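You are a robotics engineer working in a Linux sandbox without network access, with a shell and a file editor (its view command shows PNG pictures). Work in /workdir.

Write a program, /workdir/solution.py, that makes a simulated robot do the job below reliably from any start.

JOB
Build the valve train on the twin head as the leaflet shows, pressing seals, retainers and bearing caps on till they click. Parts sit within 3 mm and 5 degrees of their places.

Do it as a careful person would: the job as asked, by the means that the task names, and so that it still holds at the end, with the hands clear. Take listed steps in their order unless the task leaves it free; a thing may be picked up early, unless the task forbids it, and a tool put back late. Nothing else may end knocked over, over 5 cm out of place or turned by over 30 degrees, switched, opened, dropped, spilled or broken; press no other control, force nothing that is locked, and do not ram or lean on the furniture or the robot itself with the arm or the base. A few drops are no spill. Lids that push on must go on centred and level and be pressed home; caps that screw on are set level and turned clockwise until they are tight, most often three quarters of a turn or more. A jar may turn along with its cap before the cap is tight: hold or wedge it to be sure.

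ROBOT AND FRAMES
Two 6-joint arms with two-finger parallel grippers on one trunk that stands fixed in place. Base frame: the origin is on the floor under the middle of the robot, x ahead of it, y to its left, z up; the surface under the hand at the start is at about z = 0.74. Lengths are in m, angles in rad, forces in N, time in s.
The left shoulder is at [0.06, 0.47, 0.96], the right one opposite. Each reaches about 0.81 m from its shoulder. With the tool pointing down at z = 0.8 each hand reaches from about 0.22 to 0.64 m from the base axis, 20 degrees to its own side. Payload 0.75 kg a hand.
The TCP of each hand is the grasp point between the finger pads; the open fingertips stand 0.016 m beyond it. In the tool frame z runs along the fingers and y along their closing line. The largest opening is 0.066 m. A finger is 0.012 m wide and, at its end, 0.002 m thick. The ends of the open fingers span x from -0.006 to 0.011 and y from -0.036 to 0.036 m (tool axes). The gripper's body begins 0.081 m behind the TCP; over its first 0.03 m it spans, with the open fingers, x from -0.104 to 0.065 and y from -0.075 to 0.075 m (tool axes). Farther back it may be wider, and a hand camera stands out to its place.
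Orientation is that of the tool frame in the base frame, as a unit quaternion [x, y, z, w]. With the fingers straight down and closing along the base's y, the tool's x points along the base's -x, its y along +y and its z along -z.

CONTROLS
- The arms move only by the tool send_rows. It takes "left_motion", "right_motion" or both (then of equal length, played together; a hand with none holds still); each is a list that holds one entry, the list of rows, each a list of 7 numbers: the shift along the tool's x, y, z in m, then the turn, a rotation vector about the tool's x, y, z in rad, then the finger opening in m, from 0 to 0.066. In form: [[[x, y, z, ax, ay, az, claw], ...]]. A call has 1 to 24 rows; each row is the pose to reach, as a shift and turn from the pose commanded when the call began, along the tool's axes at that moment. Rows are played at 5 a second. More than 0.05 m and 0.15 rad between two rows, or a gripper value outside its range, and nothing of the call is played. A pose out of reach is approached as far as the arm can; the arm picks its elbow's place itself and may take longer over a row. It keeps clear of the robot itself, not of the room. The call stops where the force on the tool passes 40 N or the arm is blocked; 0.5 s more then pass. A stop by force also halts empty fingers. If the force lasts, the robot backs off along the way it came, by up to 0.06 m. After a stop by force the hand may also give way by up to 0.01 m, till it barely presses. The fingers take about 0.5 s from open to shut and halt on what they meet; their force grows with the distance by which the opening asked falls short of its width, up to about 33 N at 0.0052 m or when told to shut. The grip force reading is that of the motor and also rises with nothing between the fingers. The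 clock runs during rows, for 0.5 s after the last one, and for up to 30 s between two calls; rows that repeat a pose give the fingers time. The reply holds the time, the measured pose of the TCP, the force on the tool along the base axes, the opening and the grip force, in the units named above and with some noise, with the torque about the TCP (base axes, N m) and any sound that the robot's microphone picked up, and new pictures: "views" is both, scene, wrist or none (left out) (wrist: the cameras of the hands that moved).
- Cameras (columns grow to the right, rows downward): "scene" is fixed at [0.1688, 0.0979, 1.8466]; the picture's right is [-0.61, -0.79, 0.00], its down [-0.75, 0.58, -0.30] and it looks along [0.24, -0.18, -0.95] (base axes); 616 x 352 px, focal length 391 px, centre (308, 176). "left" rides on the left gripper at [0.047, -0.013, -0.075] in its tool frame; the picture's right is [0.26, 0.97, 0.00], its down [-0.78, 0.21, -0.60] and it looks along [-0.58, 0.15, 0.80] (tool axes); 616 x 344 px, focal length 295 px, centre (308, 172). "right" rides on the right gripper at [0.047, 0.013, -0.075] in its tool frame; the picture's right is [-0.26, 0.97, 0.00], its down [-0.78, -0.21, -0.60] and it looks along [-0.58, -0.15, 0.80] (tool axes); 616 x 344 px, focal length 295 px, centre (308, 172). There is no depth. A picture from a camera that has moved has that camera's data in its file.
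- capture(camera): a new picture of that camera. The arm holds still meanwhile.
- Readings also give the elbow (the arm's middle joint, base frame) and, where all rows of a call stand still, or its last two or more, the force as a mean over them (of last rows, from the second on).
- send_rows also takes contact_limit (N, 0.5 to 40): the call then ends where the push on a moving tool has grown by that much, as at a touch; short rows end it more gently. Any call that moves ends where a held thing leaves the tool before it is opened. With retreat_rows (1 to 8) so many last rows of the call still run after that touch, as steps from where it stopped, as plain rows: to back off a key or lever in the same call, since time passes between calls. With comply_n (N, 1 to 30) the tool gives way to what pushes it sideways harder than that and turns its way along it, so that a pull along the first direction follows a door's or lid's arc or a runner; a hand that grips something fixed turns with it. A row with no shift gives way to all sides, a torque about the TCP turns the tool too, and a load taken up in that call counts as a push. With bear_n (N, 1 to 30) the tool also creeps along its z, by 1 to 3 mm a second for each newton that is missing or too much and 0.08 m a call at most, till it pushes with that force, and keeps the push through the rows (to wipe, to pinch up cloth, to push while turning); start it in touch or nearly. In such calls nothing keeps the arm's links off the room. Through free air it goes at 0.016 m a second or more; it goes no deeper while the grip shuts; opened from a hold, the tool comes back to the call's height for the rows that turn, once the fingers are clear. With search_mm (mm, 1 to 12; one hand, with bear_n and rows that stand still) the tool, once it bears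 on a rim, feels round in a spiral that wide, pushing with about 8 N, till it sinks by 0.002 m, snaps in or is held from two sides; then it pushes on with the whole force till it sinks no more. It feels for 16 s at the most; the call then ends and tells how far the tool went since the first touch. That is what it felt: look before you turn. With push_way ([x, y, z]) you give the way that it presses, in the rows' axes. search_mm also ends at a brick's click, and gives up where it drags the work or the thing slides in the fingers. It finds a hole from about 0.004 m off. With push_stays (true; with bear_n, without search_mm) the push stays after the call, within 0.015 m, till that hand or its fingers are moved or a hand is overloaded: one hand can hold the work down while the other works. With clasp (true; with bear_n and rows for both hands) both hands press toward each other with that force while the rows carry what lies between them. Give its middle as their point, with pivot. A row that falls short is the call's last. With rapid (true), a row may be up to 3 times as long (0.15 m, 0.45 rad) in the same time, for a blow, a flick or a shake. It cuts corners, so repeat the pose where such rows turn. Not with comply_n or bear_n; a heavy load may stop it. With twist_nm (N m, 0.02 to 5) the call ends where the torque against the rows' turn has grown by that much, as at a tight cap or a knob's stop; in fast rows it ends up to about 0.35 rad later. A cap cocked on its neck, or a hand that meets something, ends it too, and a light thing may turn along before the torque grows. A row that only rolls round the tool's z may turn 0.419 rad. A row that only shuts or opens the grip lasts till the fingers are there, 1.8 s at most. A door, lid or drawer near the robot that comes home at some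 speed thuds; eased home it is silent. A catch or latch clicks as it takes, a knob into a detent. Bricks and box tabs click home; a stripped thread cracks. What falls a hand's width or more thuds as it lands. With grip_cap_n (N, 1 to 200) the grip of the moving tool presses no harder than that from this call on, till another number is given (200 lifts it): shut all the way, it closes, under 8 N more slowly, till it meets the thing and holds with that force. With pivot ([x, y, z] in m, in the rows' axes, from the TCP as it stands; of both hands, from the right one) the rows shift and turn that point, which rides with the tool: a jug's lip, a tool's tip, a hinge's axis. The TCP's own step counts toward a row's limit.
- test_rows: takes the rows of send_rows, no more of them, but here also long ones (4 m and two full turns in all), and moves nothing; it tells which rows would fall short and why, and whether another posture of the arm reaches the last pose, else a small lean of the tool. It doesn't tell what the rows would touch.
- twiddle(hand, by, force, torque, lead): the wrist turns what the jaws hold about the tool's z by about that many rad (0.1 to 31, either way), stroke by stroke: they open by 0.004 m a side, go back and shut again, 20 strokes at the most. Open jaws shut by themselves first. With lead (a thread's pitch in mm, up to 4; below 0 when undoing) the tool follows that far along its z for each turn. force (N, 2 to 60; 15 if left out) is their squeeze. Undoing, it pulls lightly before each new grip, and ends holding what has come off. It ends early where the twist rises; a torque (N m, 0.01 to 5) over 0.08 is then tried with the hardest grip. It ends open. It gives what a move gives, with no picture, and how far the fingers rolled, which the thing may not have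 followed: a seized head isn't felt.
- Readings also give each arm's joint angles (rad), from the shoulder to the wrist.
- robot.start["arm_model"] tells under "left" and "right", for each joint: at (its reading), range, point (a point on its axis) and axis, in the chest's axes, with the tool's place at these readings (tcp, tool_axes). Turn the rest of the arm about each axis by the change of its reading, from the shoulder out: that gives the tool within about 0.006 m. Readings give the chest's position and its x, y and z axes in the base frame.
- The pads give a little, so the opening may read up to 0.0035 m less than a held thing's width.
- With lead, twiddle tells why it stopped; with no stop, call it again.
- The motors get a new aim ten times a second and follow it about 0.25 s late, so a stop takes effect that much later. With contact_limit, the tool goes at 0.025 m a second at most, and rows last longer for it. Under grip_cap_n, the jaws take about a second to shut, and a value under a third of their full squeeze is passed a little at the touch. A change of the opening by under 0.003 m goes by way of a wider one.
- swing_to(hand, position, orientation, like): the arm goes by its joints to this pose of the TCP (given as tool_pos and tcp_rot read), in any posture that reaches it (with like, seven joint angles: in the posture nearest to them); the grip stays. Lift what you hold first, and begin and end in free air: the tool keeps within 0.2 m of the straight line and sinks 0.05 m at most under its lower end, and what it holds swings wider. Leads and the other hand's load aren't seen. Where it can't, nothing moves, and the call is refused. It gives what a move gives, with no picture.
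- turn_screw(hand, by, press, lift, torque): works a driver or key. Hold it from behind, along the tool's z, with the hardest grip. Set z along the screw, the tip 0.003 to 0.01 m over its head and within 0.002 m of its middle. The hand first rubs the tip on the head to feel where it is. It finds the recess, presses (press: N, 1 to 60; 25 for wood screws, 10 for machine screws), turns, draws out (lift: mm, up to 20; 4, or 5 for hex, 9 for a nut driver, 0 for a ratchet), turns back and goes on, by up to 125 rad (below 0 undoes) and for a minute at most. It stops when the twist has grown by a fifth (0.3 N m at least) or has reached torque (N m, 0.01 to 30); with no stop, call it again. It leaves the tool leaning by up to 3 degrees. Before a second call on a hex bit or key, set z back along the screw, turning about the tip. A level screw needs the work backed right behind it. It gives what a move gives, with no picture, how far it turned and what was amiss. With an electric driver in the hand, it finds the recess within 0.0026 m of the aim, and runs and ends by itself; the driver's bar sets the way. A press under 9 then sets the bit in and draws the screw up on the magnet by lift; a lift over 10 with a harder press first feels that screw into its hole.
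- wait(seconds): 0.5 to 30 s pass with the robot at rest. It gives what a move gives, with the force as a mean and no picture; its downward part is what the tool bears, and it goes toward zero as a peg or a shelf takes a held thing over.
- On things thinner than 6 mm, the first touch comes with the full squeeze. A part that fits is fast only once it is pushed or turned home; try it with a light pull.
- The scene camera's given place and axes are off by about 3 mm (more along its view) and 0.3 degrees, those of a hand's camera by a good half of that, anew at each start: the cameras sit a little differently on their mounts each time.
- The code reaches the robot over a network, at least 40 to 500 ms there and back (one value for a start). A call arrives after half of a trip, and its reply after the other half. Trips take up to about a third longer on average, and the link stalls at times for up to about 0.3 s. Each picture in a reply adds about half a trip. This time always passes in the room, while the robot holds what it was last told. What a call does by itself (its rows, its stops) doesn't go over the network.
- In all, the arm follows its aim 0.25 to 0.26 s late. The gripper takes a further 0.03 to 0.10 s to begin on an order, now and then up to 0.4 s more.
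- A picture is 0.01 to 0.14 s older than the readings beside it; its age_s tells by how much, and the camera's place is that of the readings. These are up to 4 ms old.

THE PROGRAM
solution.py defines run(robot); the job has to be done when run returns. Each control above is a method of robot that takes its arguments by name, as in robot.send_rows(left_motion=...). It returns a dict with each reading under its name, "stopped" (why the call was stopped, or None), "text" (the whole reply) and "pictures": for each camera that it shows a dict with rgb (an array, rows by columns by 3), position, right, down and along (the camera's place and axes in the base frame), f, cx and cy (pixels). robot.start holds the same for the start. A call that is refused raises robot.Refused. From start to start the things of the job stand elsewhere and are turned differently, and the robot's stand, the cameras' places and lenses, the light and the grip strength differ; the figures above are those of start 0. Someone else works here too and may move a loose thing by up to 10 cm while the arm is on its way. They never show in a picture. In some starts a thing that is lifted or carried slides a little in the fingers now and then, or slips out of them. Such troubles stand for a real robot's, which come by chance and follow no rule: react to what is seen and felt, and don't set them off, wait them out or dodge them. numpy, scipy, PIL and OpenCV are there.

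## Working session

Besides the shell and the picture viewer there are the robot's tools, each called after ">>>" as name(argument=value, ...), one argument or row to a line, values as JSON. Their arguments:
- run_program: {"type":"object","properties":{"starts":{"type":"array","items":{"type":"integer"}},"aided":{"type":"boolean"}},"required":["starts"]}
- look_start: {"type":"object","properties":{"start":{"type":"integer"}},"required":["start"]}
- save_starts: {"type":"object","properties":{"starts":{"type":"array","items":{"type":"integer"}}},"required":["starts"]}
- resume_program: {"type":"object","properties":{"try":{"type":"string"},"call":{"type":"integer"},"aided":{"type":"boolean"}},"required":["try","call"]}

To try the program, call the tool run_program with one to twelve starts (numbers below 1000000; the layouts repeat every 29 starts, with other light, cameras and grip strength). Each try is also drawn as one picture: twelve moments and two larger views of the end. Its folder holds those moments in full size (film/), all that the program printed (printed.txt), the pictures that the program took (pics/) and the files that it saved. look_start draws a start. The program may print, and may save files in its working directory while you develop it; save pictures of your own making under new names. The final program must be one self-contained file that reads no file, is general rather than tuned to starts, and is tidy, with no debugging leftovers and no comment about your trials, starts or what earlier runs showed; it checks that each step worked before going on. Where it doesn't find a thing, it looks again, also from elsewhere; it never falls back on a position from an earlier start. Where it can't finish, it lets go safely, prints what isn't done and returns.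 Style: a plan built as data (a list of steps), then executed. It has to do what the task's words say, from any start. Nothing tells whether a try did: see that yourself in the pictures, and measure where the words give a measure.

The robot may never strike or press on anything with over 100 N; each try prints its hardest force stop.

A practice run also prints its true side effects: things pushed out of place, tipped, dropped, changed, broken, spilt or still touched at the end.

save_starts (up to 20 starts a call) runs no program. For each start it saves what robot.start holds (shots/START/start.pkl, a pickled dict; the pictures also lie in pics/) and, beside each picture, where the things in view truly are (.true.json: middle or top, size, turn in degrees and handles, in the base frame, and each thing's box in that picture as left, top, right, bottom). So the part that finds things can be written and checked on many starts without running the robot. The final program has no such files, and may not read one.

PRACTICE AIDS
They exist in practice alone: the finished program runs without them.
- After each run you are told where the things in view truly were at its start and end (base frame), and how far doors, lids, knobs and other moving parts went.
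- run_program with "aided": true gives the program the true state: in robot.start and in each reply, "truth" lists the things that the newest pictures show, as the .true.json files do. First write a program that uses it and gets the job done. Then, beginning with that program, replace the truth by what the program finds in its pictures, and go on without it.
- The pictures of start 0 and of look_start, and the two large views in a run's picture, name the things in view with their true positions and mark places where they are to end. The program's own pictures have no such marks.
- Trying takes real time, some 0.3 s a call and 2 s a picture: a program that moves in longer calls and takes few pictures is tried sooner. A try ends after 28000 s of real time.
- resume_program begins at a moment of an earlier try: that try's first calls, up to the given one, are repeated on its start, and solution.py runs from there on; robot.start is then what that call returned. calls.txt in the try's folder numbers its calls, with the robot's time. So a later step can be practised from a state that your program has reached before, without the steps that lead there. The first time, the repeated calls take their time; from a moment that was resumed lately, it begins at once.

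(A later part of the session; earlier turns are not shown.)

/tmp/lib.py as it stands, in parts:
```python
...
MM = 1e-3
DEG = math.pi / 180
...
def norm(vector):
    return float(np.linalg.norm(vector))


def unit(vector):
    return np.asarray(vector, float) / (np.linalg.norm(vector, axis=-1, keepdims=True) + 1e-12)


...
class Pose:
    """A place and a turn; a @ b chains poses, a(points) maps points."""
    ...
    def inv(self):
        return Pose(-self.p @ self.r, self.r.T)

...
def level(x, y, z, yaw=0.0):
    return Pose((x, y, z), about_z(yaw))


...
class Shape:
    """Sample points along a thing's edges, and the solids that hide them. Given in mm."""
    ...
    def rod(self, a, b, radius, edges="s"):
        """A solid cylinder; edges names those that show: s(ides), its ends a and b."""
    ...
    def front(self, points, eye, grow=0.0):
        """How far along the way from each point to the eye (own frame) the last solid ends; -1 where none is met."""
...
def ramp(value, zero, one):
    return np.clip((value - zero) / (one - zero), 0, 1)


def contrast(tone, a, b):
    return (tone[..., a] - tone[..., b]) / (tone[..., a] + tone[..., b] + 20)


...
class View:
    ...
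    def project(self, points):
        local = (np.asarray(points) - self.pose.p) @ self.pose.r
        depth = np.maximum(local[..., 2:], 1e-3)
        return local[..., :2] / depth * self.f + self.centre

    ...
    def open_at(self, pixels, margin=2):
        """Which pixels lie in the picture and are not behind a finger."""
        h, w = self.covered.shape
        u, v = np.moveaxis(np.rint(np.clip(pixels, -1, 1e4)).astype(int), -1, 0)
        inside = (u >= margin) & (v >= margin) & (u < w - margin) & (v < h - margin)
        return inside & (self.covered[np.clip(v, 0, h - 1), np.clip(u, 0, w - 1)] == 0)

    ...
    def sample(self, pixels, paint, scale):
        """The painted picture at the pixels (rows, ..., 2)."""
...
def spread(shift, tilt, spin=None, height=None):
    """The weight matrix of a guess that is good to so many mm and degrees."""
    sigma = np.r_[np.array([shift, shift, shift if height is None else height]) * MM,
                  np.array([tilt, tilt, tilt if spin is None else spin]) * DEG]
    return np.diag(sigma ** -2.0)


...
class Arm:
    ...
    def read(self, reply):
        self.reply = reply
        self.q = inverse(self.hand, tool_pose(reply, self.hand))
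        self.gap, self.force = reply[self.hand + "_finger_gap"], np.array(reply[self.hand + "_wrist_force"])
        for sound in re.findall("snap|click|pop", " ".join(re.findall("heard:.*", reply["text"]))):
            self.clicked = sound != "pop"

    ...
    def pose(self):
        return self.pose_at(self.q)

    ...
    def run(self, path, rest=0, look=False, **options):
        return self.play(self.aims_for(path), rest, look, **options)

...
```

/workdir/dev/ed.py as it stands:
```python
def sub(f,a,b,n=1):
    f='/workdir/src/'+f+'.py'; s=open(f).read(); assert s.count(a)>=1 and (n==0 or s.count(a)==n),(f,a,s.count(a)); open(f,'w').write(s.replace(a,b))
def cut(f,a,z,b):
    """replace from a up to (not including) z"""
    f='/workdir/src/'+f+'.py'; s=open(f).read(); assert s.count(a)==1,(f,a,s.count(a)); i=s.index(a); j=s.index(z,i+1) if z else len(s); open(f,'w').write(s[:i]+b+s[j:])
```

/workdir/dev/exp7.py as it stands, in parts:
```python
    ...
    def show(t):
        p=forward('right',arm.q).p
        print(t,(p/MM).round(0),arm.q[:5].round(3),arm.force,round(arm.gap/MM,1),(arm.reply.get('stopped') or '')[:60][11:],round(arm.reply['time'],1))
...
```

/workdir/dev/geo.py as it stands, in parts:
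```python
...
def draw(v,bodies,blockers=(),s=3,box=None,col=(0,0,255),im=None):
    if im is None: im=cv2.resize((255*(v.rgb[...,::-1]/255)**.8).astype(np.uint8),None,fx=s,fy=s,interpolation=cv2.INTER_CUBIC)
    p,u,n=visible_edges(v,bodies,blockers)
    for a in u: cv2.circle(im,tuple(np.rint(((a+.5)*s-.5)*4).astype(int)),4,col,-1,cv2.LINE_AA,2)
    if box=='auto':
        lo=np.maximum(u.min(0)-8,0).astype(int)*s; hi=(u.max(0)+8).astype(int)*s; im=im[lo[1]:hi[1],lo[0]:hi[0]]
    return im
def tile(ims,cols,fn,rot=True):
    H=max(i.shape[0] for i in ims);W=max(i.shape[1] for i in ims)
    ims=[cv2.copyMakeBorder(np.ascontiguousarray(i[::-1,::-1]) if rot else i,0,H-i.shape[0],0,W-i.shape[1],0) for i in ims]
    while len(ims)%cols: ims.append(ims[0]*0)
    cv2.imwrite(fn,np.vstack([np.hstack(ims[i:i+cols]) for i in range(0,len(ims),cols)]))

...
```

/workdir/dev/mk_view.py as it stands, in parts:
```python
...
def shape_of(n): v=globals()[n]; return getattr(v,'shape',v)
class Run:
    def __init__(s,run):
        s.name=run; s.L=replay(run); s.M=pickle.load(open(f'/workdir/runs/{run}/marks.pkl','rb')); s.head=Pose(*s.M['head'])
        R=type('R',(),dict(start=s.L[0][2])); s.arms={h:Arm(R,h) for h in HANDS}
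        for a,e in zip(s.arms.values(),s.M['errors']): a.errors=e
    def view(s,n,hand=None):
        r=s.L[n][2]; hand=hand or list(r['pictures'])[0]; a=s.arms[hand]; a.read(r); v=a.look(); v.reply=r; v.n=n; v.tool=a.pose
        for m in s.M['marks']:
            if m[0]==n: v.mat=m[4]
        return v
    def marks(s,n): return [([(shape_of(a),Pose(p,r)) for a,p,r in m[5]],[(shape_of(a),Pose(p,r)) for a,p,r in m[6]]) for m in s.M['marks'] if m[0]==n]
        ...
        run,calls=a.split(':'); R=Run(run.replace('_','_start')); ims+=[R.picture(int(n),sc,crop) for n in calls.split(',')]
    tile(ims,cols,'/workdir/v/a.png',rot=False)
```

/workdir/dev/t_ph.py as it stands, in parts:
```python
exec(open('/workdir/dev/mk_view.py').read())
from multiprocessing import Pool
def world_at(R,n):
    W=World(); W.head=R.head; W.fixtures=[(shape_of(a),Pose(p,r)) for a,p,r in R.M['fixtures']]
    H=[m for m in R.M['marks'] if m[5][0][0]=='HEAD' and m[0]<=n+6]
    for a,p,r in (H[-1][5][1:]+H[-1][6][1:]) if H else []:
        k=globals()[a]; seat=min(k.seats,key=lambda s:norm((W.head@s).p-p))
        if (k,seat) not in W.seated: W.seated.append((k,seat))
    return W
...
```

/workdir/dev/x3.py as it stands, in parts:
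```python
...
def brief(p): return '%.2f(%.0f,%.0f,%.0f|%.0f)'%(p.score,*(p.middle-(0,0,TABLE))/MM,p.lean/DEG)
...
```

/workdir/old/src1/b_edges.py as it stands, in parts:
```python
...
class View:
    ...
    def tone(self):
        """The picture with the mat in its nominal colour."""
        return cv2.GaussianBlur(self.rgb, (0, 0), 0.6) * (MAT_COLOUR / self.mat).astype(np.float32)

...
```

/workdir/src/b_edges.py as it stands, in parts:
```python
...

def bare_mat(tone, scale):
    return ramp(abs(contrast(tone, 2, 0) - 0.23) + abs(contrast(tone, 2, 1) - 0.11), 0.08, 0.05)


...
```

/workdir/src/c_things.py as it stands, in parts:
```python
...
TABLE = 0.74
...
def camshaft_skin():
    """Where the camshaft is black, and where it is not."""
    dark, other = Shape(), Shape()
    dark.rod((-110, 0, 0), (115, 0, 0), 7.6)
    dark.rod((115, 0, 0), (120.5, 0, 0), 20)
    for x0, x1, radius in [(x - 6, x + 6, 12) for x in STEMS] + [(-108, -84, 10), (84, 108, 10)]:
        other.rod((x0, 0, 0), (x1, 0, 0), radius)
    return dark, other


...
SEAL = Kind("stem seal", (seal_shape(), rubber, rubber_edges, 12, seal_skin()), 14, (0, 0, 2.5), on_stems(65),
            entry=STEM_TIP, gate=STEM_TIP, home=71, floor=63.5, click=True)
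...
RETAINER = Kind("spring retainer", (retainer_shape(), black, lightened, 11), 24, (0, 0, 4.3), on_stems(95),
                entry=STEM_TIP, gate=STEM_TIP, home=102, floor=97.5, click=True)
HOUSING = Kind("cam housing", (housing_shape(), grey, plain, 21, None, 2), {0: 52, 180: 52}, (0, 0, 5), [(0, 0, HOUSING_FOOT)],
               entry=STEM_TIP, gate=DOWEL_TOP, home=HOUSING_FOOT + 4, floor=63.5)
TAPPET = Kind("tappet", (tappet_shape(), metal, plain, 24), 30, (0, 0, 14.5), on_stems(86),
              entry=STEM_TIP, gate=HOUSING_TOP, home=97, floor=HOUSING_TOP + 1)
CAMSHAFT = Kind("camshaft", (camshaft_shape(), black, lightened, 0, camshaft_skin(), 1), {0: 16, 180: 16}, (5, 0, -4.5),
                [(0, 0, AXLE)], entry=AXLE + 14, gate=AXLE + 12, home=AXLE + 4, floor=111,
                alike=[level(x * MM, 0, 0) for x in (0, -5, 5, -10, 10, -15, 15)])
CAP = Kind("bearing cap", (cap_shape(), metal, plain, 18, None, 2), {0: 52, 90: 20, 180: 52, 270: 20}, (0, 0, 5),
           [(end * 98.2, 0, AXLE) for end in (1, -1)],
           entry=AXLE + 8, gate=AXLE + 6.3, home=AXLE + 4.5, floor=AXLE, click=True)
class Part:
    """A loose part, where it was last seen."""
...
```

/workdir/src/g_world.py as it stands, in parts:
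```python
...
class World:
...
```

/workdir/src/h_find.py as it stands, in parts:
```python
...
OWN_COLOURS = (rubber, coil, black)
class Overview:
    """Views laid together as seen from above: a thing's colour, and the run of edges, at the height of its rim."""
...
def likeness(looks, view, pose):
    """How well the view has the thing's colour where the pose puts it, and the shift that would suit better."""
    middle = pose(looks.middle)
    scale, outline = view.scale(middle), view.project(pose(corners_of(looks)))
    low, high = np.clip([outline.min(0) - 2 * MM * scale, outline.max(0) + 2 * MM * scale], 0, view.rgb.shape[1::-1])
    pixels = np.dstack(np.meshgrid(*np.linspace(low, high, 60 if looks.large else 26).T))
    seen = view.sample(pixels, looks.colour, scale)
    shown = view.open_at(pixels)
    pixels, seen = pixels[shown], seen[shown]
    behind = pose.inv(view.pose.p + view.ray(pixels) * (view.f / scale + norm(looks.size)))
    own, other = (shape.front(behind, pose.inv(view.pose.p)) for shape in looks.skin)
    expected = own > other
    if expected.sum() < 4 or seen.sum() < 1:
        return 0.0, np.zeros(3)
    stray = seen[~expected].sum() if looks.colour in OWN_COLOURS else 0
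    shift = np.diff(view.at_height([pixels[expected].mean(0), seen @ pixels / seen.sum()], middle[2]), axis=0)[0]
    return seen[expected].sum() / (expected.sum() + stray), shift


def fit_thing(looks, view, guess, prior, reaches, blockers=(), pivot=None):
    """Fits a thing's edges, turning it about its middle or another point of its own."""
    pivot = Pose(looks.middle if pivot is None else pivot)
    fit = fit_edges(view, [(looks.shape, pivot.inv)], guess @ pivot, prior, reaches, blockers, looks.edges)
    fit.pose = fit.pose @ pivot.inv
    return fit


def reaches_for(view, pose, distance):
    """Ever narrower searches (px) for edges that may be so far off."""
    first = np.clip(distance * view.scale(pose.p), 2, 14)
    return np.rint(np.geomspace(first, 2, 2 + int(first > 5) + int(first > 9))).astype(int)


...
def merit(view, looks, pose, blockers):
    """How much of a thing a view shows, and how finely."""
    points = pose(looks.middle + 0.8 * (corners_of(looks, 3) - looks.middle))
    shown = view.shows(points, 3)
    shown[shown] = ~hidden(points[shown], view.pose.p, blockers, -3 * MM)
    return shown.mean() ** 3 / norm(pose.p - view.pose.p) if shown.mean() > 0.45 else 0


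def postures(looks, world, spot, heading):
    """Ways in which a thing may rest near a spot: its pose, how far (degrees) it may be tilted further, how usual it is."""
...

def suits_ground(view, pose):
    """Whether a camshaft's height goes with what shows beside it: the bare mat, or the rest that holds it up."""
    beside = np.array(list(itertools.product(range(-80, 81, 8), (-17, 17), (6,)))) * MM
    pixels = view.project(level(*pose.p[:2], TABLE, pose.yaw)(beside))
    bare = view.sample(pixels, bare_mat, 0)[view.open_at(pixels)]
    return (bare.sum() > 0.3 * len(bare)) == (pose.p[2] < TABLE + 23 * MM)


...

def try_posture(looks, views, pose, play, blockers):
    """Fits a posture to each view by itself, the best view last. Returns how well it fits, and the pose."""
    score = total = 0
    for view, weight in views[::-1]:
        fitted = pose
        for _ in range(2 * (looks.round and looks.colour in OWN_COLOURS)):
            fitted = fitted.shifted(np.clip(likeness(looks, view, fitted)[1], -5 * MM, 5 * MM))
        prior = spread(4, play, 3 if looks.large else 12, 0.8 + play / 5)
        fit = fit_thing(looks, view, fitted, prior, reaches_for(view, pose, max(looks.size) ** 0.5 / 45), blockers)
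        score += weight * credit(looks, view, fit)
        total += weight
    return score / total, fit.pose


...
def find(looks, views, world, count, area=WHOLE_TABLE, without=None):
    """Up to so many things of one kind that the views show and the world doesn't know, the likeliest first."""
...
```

```bash
cd /workdir; export OMP_NUM_THREADS=1; cp -r src old/src5; cat dev/t_ph.py | head -20; cat > dev/t_cam.py <<'E'
exec(open('/workdir/dev/mk_view.py').read())
from multiprocessing import Pool
import os
def cases(run):
    on=False; out=[]
    for l in open(f'/workdir/runs/{run}/notes.txt'):
        n=int(l[1:].split()[0])
        if ' == ' in l: on='camshaft' in l
        if on and '] spot' in l: out.append(n)
    return sorted(set(out))
def one(run):
    R=Run(run); W=World(); W.head=R.head; W.fixtures=[(shape_of(n),Pose(p,r)) for n,p,r in R.M['fixtures']]; out=''
    W.seated=[(HOUSING,HOUSING.seats[0])]
    for n in cases(run):
        v=R.view(n); T=[t for t in v.reply['truth'] if t['name']=='camshaft']
        if not T: continue
        c=np.array(T[0]['centre']); t0=time.process_time()
        F=find(CAMSHAFT,[v],W,1,c[:2]+np.outer((-1,1),(1,1))*.2)
        if not F: out+=f' {n}:none'; continue
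        e=norm((F[0].middle-c)[:2])/MM; out+=f' {n}:{F[0].score:.2f}'+(f'!{e:.0f}' if e>8 else '')
    return run.replace('start','')+out+f' [{time.process_time()-t0:.1f}s]'
with Pool(2) as P:
    for o in P.imap(one,sorted(r.split('/')[-1] for r in glob.glob('/workdir/runs/01[678]_*') if os.path.exists(r+'/marks.pkl'))): print(o)
E
time python dev/t_cam.py
```

```text
exec(open('/workdir/dev/mk_view.py').read())
from multiprocessing import Pool
def world_at(R,n):
    W=World(); W.head=R.head; W.fixtures=[(shape_of(a),Pose(p,r)) for a,p,r in R.M['fixtures']]
    H=[m for m in R.M['marks'] if m[5][0][0]=='HEAD' and m[0]<=n+6]
    for a,p,r in (H[-1][5][1:]+H[-1][6][1:]) if H else []:
        k=globals()[a]; seat=min(k.seats,key=lambda s:norm((W.head@s).p-p))
        if (k,seat) not in W.seated: W.seated.append((k,seat))
    return W
def features(k,v,pose,W):
    bl=[b for b in W.bodies() if b[0].distance(b[1].inv(pose(k.middle)[None]))[0]<.08]
    p,u,nr=visible_edges(v,[(k.shape,pose)],bl); allp=len(visible_edges(v,[(k.shape,pose)])[0])
    if len(p)<6: return None
    o,s=find_edges(v,u,nr,2,k.edges,v.scale(pose.p)); hits=(np.minimum(2*s,1)*np.exp(-.5*(o/.8)**2)).max(1)
    d=u-v.project(pose(k.middle)); sec=(np.arctan2(d[:,1],d[:,0])/np.pi*4).astype(int)%8 if 0 else np.floor(np.arctan2(d[:,1],d[:,0])/np.pi*4).astype(int)%8
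    S=np.array([(hits[sec==i].sum()+.3)/((sec==i).sum()+1) for i in range(8)])
    hd=np.rint(np.arctan2(nr[:,1],nr[:,0])*4/np.pi).astype(int)%4
    Hh=np.array([(hits[hd==i].sum()+.3)/((hd==i).sum()+1) for i in range(4)])
    return [hits.mean(),len(p),len(p)/allp,likeness(k,v,pose)[0],np.exp(np.log(S).mean()),np.sort(S)[:3].mean(),Hh.min(),norm(v.pose.p-pose.p)]
NAMES={'seal':SEAL,'valve spring':SPRING,'retainer':RETAINER,'tappet':TAPPET,'cap':CAP}
016_13 499:0.67 521:0.23!186 523:0.18!102 525:0.25!83 [2.3s]multiprocessing.pool.RemoteTraceback: 
"""
Traceback (most recent call last):
  File "/workdir/dev/t_cam.py", line 21, in one
    return run.replace('start','')+out+f' [{time.process_time()-t0:.1f}s]'
                                                                ^^
UnboundLocalError: cannot access local variable 't0' where it is not associated with a value
"""

The above exception was the direct cause of the following exception:

Traceback (most recent call last):
  File "/workdir/dev/t_cam.py", line 23, in <module>
    for o in P.imap(one,sorted(r.split('/')[-1] for r in glob.glob('/workdir/runs/01[678]_*') if os.path.exists(r+'/marks.pkl'))): print(o)
             ~~~~~~^^^^^^^^^^^^^^^^^^^^^^^^^^^^^^^^^^^^^^^^^^^^^^^^^^^^^^^^^^^^^^^^^^^^^^^^^^^^^^^^^^^^^^^^^^^^^^^^^^^^^^^^^^^^^^
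UnboundLocalError: cannot access local variable 't0' where it is not associated with a value

real	0m12.302s
user	0m23.101s
sys	0m0.279s
```

```bash
cd /workdir; export OMP_NUM_THREADS=1; sed -i 's/; out=..$/&; t0=time.process_time()/; s/c=np.array(T\[0\]\[.centre.\]); t0=time.process_time()/c=np.array(T[0]["centre"])/' dev/t_cam.py; sed -i "s/if not T: continue/if not T or T[0]['centre'][2]>.8: continue/" dev/t_cam.py; time python dev/t_cam.py
```

```text
016_13 499:0.67 [3.2s]
016_17 [0.0s]
016_21 [0.0s]
016_9 500:0.64 [2.3s]
017_11 [0.0s]
017_16 465:0.69 479:0.56 [4.9s]
017_17 463:0.59 482:0.62 [4.6s]
017_21 536:0.79 538:0.70 [4.7s]
017_23 503:0.46 511:0.54 512:0.74 514:0.56 528:0.52 529:0.63 [15.2s]
017_28 505:0.42!45 [2.3s]
018_11 625:0.39 [2.1s]
018_30 429:0.79 [2.7s]
018_32 543:0.69 [2.9s]
018_33 476:0.43!15 [2.9s]
018_34 476:0.68!9 [2.9s]
018_35 453:0.28!70 454:0.39 456:0.50 458:0.34!9 460:0.53 481:0.57 497:0.35 499:0.40 501:0.47 503:0.40 504:0.41!8 514:0.39 516:0.48 518:0.34!8 532:0.24!60 534:0.18!92 536:0.15!164 550:none 551:none 552:none 554:none 568:none 569:none [59.5s]
018_36 462:0.73 [3.1s]
018_37 428:0.29 [3.6s]
018_39 844:0.66 [3.5s]
018_41 592:0.65 [3.2s]
018_43 436:0.23!46 437:0.49!43 438:0.22!46 439:0.50!44 440:0.67 448:0.65!13 449:0.65 457:0.66 459:0.73 461:0.65!15 462:0.72 464:0.30!26 465:0.76 466:0.67 467:0.64 469:0.73 470:0.73 483:0.68 484:0.67 502:0.61 [57.4s]
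018_44 [0.0s]
real	1m39.543s
user	3m4.205s
sys	0m0.735s
```

```bash
cd /workdir; export OMP_NUM_THREADS=1; cat > /tmp/e1.py <<'E'
exec(open('/workdir/dev/ed.py').read())
sub('h_find','''    own, other = (shape.front(behind, pose.inv(view.pose.p)) for shape in looks.skin)
    expected = own > other
    if expected.sum() < 4 or seen.sum() < 1:
        return 0.0, np.zeros(3)
    stray = seen[~expected].sum() if looks.colour in OWN_COLOURS else 0
''','''    eye = pose.inv(view.pose.p)
    own, other = (shape.front(behind, eye) for shape in looks.skin)
    expected = own > other
    if expected.sum() < 4 or seen.sum() < 1:
        return 0.0, np.zeros(3)
    stray = seen[~expected & (looks.shape.front(behind, eye, 12 * MM) >= 0)].sum() if looks.colour in OWN_COLOURS else 0
''')
cut('h_find','def suits_ground','def try_posture','''def bareness(view, points):
    """Which share of the points in sight shows the bare mat, and which share does not."""
    pixels = view.project(points)
    bare = view.sample(pixels, bare_mat, 0)[view.open_at(pixels)]
    return np.array([bare.sum(), (1 - bare).sum()]) / (len(bare) + 1)


def suits_mat(view, pose):
    """How well a camshaft goes with where the mat shows: beyond its ends, and beside it unless it lies on its rest."""
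    def patch(along, across, frame):
        return bareness(view, frame([(x * MM, y * MM, 0) for x in along for y in across]))

    sideways = unit(np.cross(view.pose.p - pose.p, pose.r[:, 0]))
    facing = Pose(pose.p, np.c_[pose.r[:, 0], sideways, np.cross(pose.r[:, 0], sideways)])
    body = [(range(-104, -70, 4), (-3, 3)), (range(80, 118, 4), (-3, 3)), ((116, 117.5, 119), (-17, -15, 15, 17))]
    beyond = [(range(-150, -126, 4), (-3, 3)), (range(148, 170, 4), (-3, 3))]
    doubts = [0.6 * patch(*at, facing)[0] for at in body] + [0.25 * patch(*at, facing)[1] for at in beyond]
    bare, covered = patch(range(-80, 81, 8), (-17, 17), level(*pose.p[:2], TABLE + 6 * MM, pose.yaw))
    doubts.append(0.37 * ((bare > 0.43 * covered) != (pose.p[2] < TABLE + 23 * MM)))
    return np.prod(1 - np.array(doubts))


def credit(looks, view, fit):
    """How surely a fit shows the thing. Bare metal mirrors the mat and looks like much else: its whole outline must show."""
    colour = likeness(looks, view, fit.pose)[0]
    edges = fit.evenness if looks in (RETAINER, TAPPET, CAP) else fit.share * {SEAL: 1.25, CAMSHAFT: 1.7}.get(looks, 1)
    edges *= suits_mat(view, fit.pose) if looks is CAMSHAFT else 1
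    return edges * min(colour / 0.7 if looks.colour is metal else colour, 1) ** 0.5 * min(fit.count / 12, 1)


''')
E
python /tmp/e1.py; time python dev/t_cam.py
```

```text
016_13 499:0.73 [3.3s]
016_17 [0.0s]
016_21 [0.0s]
016_9 500:0.64 [3.0s]
017_11 [0.0s]
017_16 465:0.63 479:0.69!12 [6.7s]
017_17 463:0.63 482:0.64 [5.7s]
017_21 536:0.82 538:0.74 [5.9s]
017_23 503:0.45 511:0.44!16 512:0.38 514:0.29!58 528:0.56 529:0.68 [16.0s]
017_28 505:0.38!12 [3.1s]
018_11 625:0.42 [3.1s]
018_30 429:0.82 [3.0s]
018_32 543:0.71 [2.3s]
018_33 476:0.45!15 [2.4s]
018_34 476:0.73!9 [2.5s]
018_35 453:0.25!70 454:0.66 456:0.53 458:0.22!9 460:0.75 481:0.75 497:0.48 499:0.35 501:0.48 503:0.29 504:0.35!15 514:0.38 516:0.50 518:0.30!8 532:0.16!86 534:0.21!92 536:0.17!141 550:none 551:none 552:none 554:none 568:none 569:none [59.0s]
018_36 462:0.78 [2.4s]
018_37 428:0.25 [2.5s]
018_39 844:0.56 [2.2s]
018_41 592:0.56 [2.4s]
018_43 436:0.22!86 437:0.37!57 438:0.21!86 439:0.41!58 440:0.64!15 448:0.66!13 449:0.56!13 457:0.61 459:0.63 461:0.51!15 462:0.73 464:0.26!26 465:0.77!15 466:0.60!16 467:0.64 469:0.75 470:0.72 483:0.57 484:0.57 502:0.65 [52.0s]
018_44 [0.0s]
real	1m34.249s
user	2m58.585s
sys	0m3.077s
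```

```bash
cd /workdir; export OMP_NUM_THREADS=1; cat > dev/t_cam2.py <<'E'
exec(open('/workdir/dev/mk_view.py').read())
ims=[]
for a in sys.argv[1:]:
    run,calls=a.split(':'); R=Run(run.replace('_','_start')); W=World(); W.head=R.head; W.fixtures=[(shape_of(n),Pose(p,r)) for n,p,r in R.M['fixtures']]
    for n in map(int,calls.split(',')):
        v=R.view(n); T=[t for t in v.reply['truth'] if t['name']=='camshaft'][0]; c=np.array(T['centre'])
        seeds=Overview(CAMSHAFT,[v],W,c[:2]+np.outer((-1,1),(1,1))*.2,TABLE+8*MM).seeds(6)
        print(a[:6],n,'true',(c[:2]/MM).round(),T.get('turn'),'seeds',[((s[:2]/MM).round().tolist(),round(h/DEG)) for s,h in seeds][:4])
        F=find(CAMSHAFT,[v],W,1,c[:2]+np.outer((-1,1),(1,1))*.2)[0]
        print('    ',brief(F),round(F.pose.yaw/DEG),'mat %.2f like %.2f'%(suits_mat(v,F.pose),likeness(CAMSHAFT,v,F.pose)[0]))
        im=draw(v,[(CAMSHAFT.shape,F.pose)],(),.9); im=np.ascontiguousarray(im[::-1,::-1]); cv2.putText(im,f'{a[:6]}:{n}',(3,13),0,.45,(0,255,255),1); ims.append(im)
tile(ims,3,'/workdir/v/a.png',rot=False)
E
python dev/t_cam2.py 017_16:479 017_23:512,514 018_43:437,440,465 018_37:428 018_35:458,503
```

```text
017_16 479 true [307.   0.] None seeds [([304.0, 5.0], 268), ([302.0, -39.0], 89), ([302.0, -80.0], 89), ([304.0, 48.0], 268)]
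     0.69(304,12,18|1) 89 mat 0.95 like 0.45
017_23 512 true [ 533. -336.] None seeds [([535.0, -343.0], 101), ([528.0, -302.0], 103), ([542.0, -387.0], 99), ([518.0, -264.0], 283)]
     0.38(533,-339,19|2) 102 mat 0.48 like 0.55
017_23 514 true [ 533. -336.] None seeds [([533.0, -346.0], 101), ([540.0, -387.0], 101), ([523.0, -305.0], 101), ([516.0, -264.0], 281)]
     0.29(541,-394,17|3) -79 mat 0.77 like 0.38
018_43 437 true [ 575. -268.] None seeds [([568.0, -271.0], 177), ([527.0, -268.0], 357), ([609.0, -271.0], 179), ([483.0, -266.0], 357)]
     0.37(518,-267,15|7) 178 mat 0.78 like 0.38
018_43 440 true [ 575. -268.] None seeds [([568.0, -271.0], 359), ([609.0, -271.0], 177), ([652.0, -273.0], 357), ([681.0, -273.0], 179)]
     0.64(560,-269,17|1) 177 mat 0.95 like 0.43
018_43 465 true [ 577. -266.] None seeds [([567.0, -266.0], 355), ([526.0, -264.0], 355), ([608.0, -271.0], 175), ([651.0, -271.0], 179)]
     0.77(562,-267,19|1) 175 mat 1.00 like 0.51
018_37 428 true [ 403. -278.] None seeds [([398.0, -266.0], 89), ([400.0, -192.0], 266), ([415.0, -141.0], 179), ([386.0, -139.0], 279)]
     0.25(397,-275,20|3) -98 mat 0.48 like 0.34
018_35 458 true [531. -87.] None seeds [([524.0, -97.0], 87), ([521.0, -138.0], 87), ([526.0, -53.0], 266), ([519.0, -27.0], 266)]
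     0.22(523,-91,17|1) 85 mat 0.43 like 0.39
018_35 503 true [ 513. -102.] None seeds [([508.0, -109.0], 87), ([510.0, -66.0], 266), ([503.0, -153.0], 87), ([513.0, -25.0], 266)]
     0.29(507,-106,22|0) 85 mat 0.48 like 0.45
```

View /workdir/v/a.png

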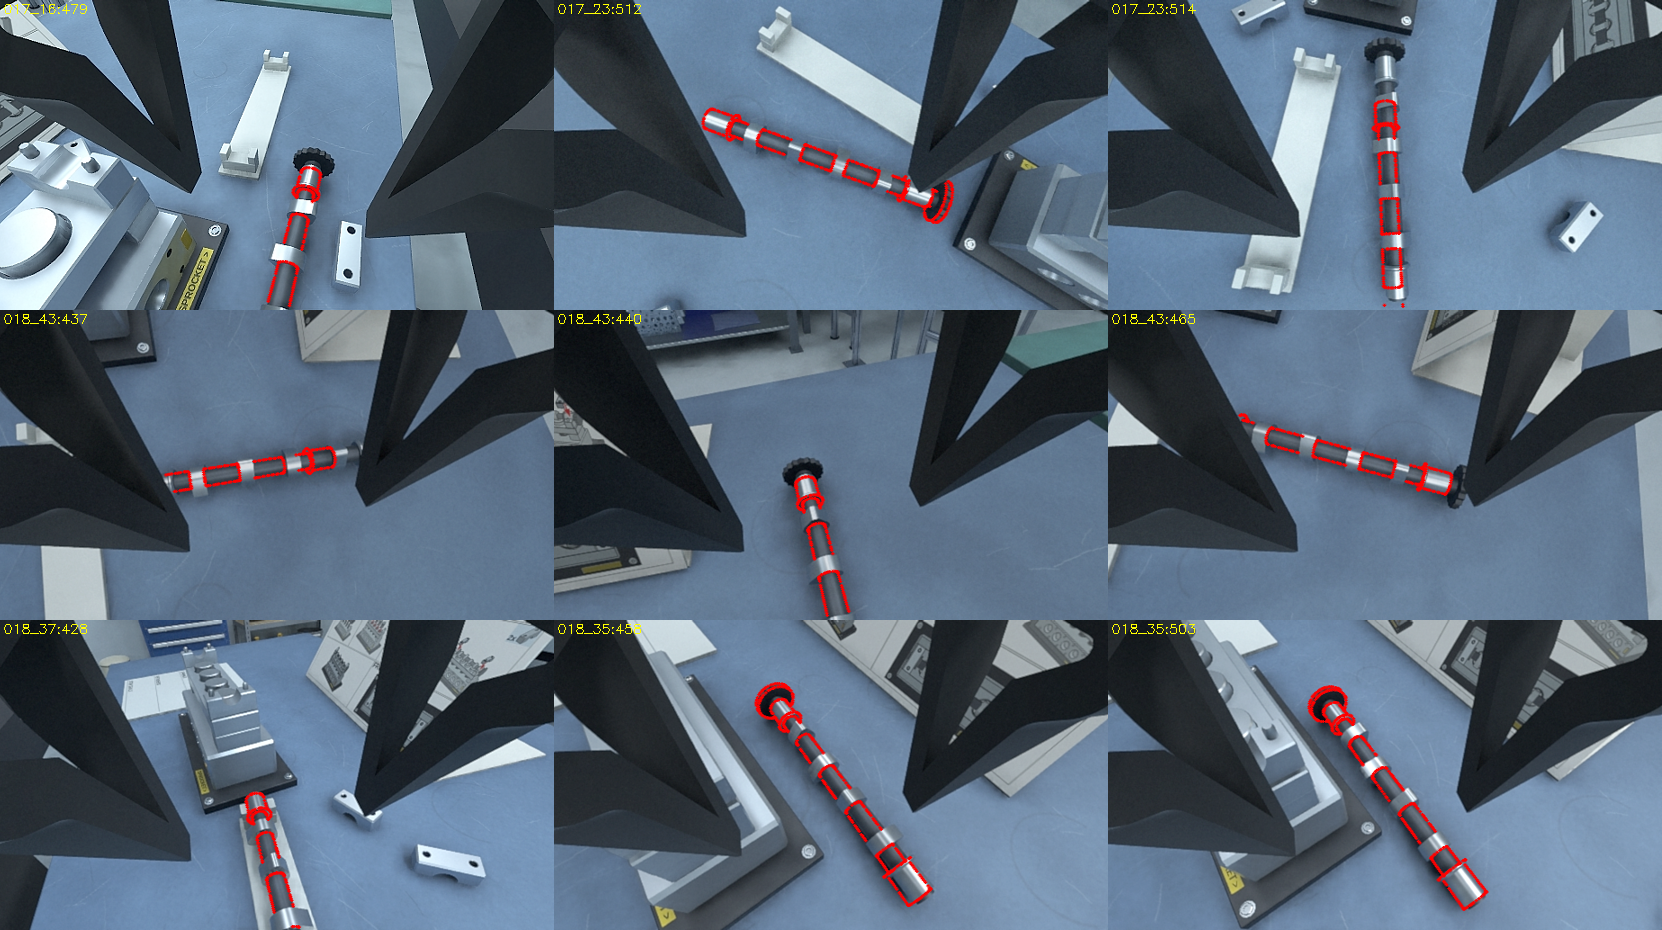

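```bash
cd /workdir; export OMP_NUM_THREADS=1; cat > /tmp/e1.py <<'E'
exec(open('/workdir/dev/ed.py').read())
sub('b_edges','''def bare_mat(tone, scale):
    return ramp(abs(contrast(tone, 2, 0) - 0.23) + abs(contrast(tone, 2, 1) - 0.11), 0.08, 0.05)
''','''def dark(tone, scale):
    return ramp(tone[..., 2], 100, 75)


def bare_mat(tone, scale):
    return ramp(abs(contrast(tone, 2, 0) - 0.23) + abs(contrast(tone, 2, 1) - 0.11), 0.08, 0.05) * (1 - dark(tone, scale))
''')
sub('c_things','''    dark, other = Shape(), Shape()
    dark.rod((-110, 0, 0), (115, 0, 0), 7.6)
    dark.rod((115, 0, 0), (120.5, 0, 0), 20)
''','''    shaft, other = Shape(), Shape()
    shaft.rod((-110, 0, 0), (115, 0, 0), 7.6)
    shaft.rod((115, 0, 0), (120.5, 0, 0), 20)
''')
sub('c_things','return dark, other','return shaft, other')
cut('h_find','def bareness','def credit','''def suits_mat(view, pose):
    """How well a camshaft goes with what shows at and beyond its ends, and beside it: the mat, or the rest under it."""
    def shares(paint, frame, along, across):
        """Of the points of a patch that are in sight, the share that has the paint and the share that has not."""
        pixels = view.project(frame([(x * MM, side * y * MM, 0) for x in along for y in across for side in (1, -1)]))
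        seen = view.sample(pixels, paint, 0)[view.open_at(pixels)]
        return np.array([seen.sum(), (1 - seen).sum()]) / (len(seen) + 1)

    sideways = unit(np.cross(view.pose.p - pose.p, pose.r[:, 0]))
    facing = Pose(pose.p, np.c_[pose.r[:, 0], sideways, np.cross(pose.r[:, 0], sideways)])
    # Each patch: its paint, where it lies (mm), and how much it speaks against the pose to have and to lack the paint.
    patches = [(bare_mat, range(-104, -70, 4), (3,), (0.6, 0)), (bare_mat, range(80, 118, 4), (3,), (0.6, 0)),
               (bare_mat, range(-150, -126, 4), (3,), (0, 0.25)), (bare_mat, range(148, 170, 4), (3,), (0, 0.25)),
               (dark, (117, 118), (13, 15, 17), (0, 0.4)), (dark, (-117, -118), (13, 15, 17), (0.3, 0))]
    doubts = [shares(paint, facing, along, across) @ weights for paint, along, across, weights in patches]
    bare, covered = shares(bare_mat, level(*pose.p[:2], TABLE + 6 * MM, pose.yaw), range(-80, 81, 8), (17,))
    doubts.append(0.37 * ((bare > 0.43 * covered) != (pose.p[2] < TABLE + 23 * MM)))
    return np.prod(1 - np.array(doubts))


''')
E
python /tmp/e1.py; time python dev/t_cam.py; cat dev/t6.py
```

```text
016_13 499:0.63 [3.6s]
016_17 [0.0s]
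016_21 [0.0s]
016_9 500:0.56 [2.5s]
017_11 [0.0s]
017_16 465:0.62 479:0.75 [5.9s]
017_17 463:0.63 482:0.66 [6.6s]
017_21 536:0.84 538:0.74 [8.2s]
017_23 503:0.47 511:0.58 512:0.61 514:0.46 528:0.56 529:0.68 [20.6s]
017_28 505:0.38!12 [3.9s]
018_11 625:0.43 [3.2s]
018_30 429:0.84 [3.1s]
018_32 543:0.74 [2.6s]
018_33 476:0.45!15 [2.2s]
018_34 476:0.73!9 [3.1s]
018_35 453:0.31!70 454:0.66 456:0.74 458:0.47!9 460:0.75 481:0.75 497:0.49 499:0.64 501:0.63 503:0.61 504:0.54!8 514:0.62 516:0.64 518:0.50!8 532:0.16!86 534:0.21!92 536:0.17!141 550:none 551:none 552:none 554:none 568:none 569:none [65.1s]
018_36 462:0.78 [2.9s]
018_37 428:0.21!10 [3.0s]
018_39 844:0.44!12 [2.6s]
018_41 592:0.45!11 [2.4s]
018_43 436:0.22!86 437:0.37!57 438:0.21!86 439:0.41!58 440:0.71 448:0.66!13 449:0.69 457:0.61 459:0.78 461:0.51!15 462:0.73 464:0.29!26 465:0.81 466:0.72 467:0.62 469:0.75 470:0.72 483:0.57 484:0.57 502:0.65 [54.8s]
018_44 [0.0s]
exec(open('/workdir/dev/sv.py').read())
import time
from multiprocessing import Pool
def one(run):
    out=[]; V,h,T,A=survey_of(run); W=World(); W.head=labelled(h,V); W.keep_out+=find_leaflet(V,W); out.append(f'{run[4:]} yaw {W.head.yaw/DEG:.0f}')
    for k,name,n in ((BOARD,'board',1),(HOUSING,'housing',1),(CAMSHAFT,'camshaft',1),(REST,'rest',1),(SPRING,'valve spring',4),(SEAL,'seal',4),(RETAINER,'retainer',4),(CAP,'cap',2),(TAPPET,'tappet',4)):
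        t0=time.time(); F=find(k,V,W,n+1); tt=[t for t in T if t['name'].endswith(name)]; s=f'  {name[-7:]:7s} {time.time()-t0:3.0f}s'
        for i,p in enumerate(F):
            t=min(tt,key=lambda t:norm(p.middle-t['centre']),default=None); d=norm(p.middle-t['centre'])/MM if t else 999
            s+=' |' if i==n else ''
            if d<25:
                tt.remove(t); s+=f' {p.score:.2f}:{d:.0f}'
                if k.round and (abs(p.lean/DEG-t['tilt'])>5 or t['tilt']>5): s+=f"({p.lean/DEG:.0f}/{t['tilt']})"
                if not k.round and abs(wrap(len(k.spins)*(p.pose.yaw-t['yaw']*DEG)))>.1: s+='(YAW)'
            else: s+=f' {p.score:.2f}?'+(f'[{p.middle[0]*100:.0f},{p.middle[1]*100:.0f},{p.middle[2]*100:.0f},{p.lean/DEG:.0f}]' if i<n else '')
        s+=''.join(f" MISS{t['centre']}{t['tilt']}" for t in tt)
        if 'MISS' in s or 'YAW' in s or k is SPRING or any(p.score<.5 for p in F[:n]) and isinstance(k,Kind) or any(p.score>.4 for p in F[n:]): out.append(s)
        if isinstance(k,Kind): W.parts+=F[:n]
        else: W.fixtures+=[(k.shape,level(*p.pose.p[:2],TABLE,p.pose.yaw)) for p in F[:n]]
    pickle.dump([(p.kind.name,p.pose.p,p.pose.r,p.score) for p in W.parts]+[('board' if s is BOARD.shape else 'rest',p.p,p.r,1) for s,p in W.fixtures]+[('leaflet',p.p,p.r,1) for s,p in W.keep_out[1:]],open(f'v/found_{run}.pkl','wb'))
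    return '\n'.join(out)
if __name__=='__main__':
    with Pool(2) as P:
        for o in P.imap(one,[r for r in RUNS if len(sys.argv)<2 or r.split('start')[1] in sys.argv[1:]]): print(o)
real	1m43.037s
user	3m17.276s
sys	0m3.155s
```

```bash
cd /workdir; export OMP_NUM_THREADS=1; cat > /tmp/t.py <<'E'
exec(open('/workdir/dev/mk_view.py').read())
for run,n in (('018_start43',437),('018_start43',448),('018_start43',461),('018_start35',497)):
    R=Run(run); W=World(); W.head=R.head; W.fixtures=[(shape_of(n),Pose(p,r)) for n,p,r in R.M['fixtures']]
    v=R.view(n); T=[t for t in v.reply['truth'] if t['name']=='camshaft'][0]; c=np.array(T['centre']); print(n,T)
    seeds=Overview(CAMSHAFT,[v],W,c[:2]+np.outer((-1,1),(1,1))*.2,TABLE+8*MM).seeds(6)
    for pose,play,u in postures(CAMSHAFT,W,*seeds[0]):
        f=fit_thing(CAMSHAFT,v,pose,spread(4,play,3,.8+play/5),reaches_for(v,pose,max(CAMSHAFT.size)**.5/45))
        print('  ',brief(Part(CAMSHAFT,f.pose)),round(f.pose.yaw/DEG),'merit %.2f share %.2f mat %.2f like %.2f credit %.2f'%(merit(v,CAMSHAFT,pose,[]),f.share,suits_mat(v,f.pose),likeness(CAMSHAFT,v,f.pose)[0],credit(CAMSHAFT,v,f)))
E
python /tmp/t.py
```

```text
437 {'name': 'camshaft', 'centre': [0.575, -0.268, 0.756], 'size': [0.234, 0.042, 0.042], 'yaw': -3.0, 'tilt': 11, 'foot_top_z': [0.727, 0.785]}
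   1.00(560,-271,26|1) 177 merit 0.00 share 0.59 mat 0.63 like 0.49 credit 0.44
   1.00(573,-272,26|0) -3 merit 0.61 share 0.59 mat 0.63 like 0.48 credit 0.44
   1.00(561,-270,18|1) 177 merit 0.71 share 0.59 mat 0.96 like 0.50 credit 0.69
   1.00(573,-270,17|2) -3 merit 1.03 share 0.59 mat 1.00 like 0.51 credit 0.71
448 {'name': 'camshaft', 'centre': [0.576, -0.266, 0.756], 'size': [0.234, 0.042, 0.042], 'yaw': -5.0, 'tilt': 11, 'foot_top_z': [0.727, 0.785]}
   1.00(574,-270,26|0) -5 merit 0.60 share 0.59 mat 0.63 like 0.49 credit 0.44
   1.00(562,-269,25|0) 175 merit 0.48 share 0.57 mat 0.63 like 0.49 credit 0.43
   1.00(575,-268,16|3) -6 merit 0.85 share 0.53 mat 1.00 like 0.50 credit 0.64
   1.00(563,-267,17|1) 175 merit 0.70 share 0.58 mat 0.95 like 0.49 credit 0.66
461 {'name': 'camshaft', 'centre': [0.577, -0.266, 0.756], 'size': [0.234, 0.042, 0.042], 'yaw': -5.0, 'tilt': 11, 'foot_top_z': [0.727, 0.785]}
   1.00(574,-269,24|1) -5 merit 1.75 share 0.57 mat 0.56 like 0.43 credit 0.36
   1.00(562,-268,24|0) 175 merit 2.02 share 0.53 mat 0.48 like 0.44 credit 0.29
   1.00(574,-270,17|1) -4 merit 2.20 share 0.42 mat 0.79 like 0.39 credit 0.36
   1.00(562,-267,18|1) 175 merit 3.23 share 0.62 mat 0.73 like 0.43 credit 0.51
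497 {'name': 'camshaft', 'centre': [0.513, -0.102, 0.756], 'size': [0.234, 0.042, 0.042], 'yaw': 87.0, 'tilt': 34, 'foot_top_z': [0.723, 0.79]}
   1.00(508,-117,23|3) -93 merit 1.38 share 0.43 mat 0.37 like 0.33 credit 0.16
   1.00(508,-105,23|2) 85 merit 1.38 share 0.42 mat 0.98 like 0.37 credit 0.42
   1.00(506,-117,18|1) -95 merit 1.53 share 0.32 mat 0.57 like 0.32 credit 0.17
   1.00(508,-105,20|3) 85 merit 1.30 share 0.48 mat 0.99 like 0.37 credit 0.49
```

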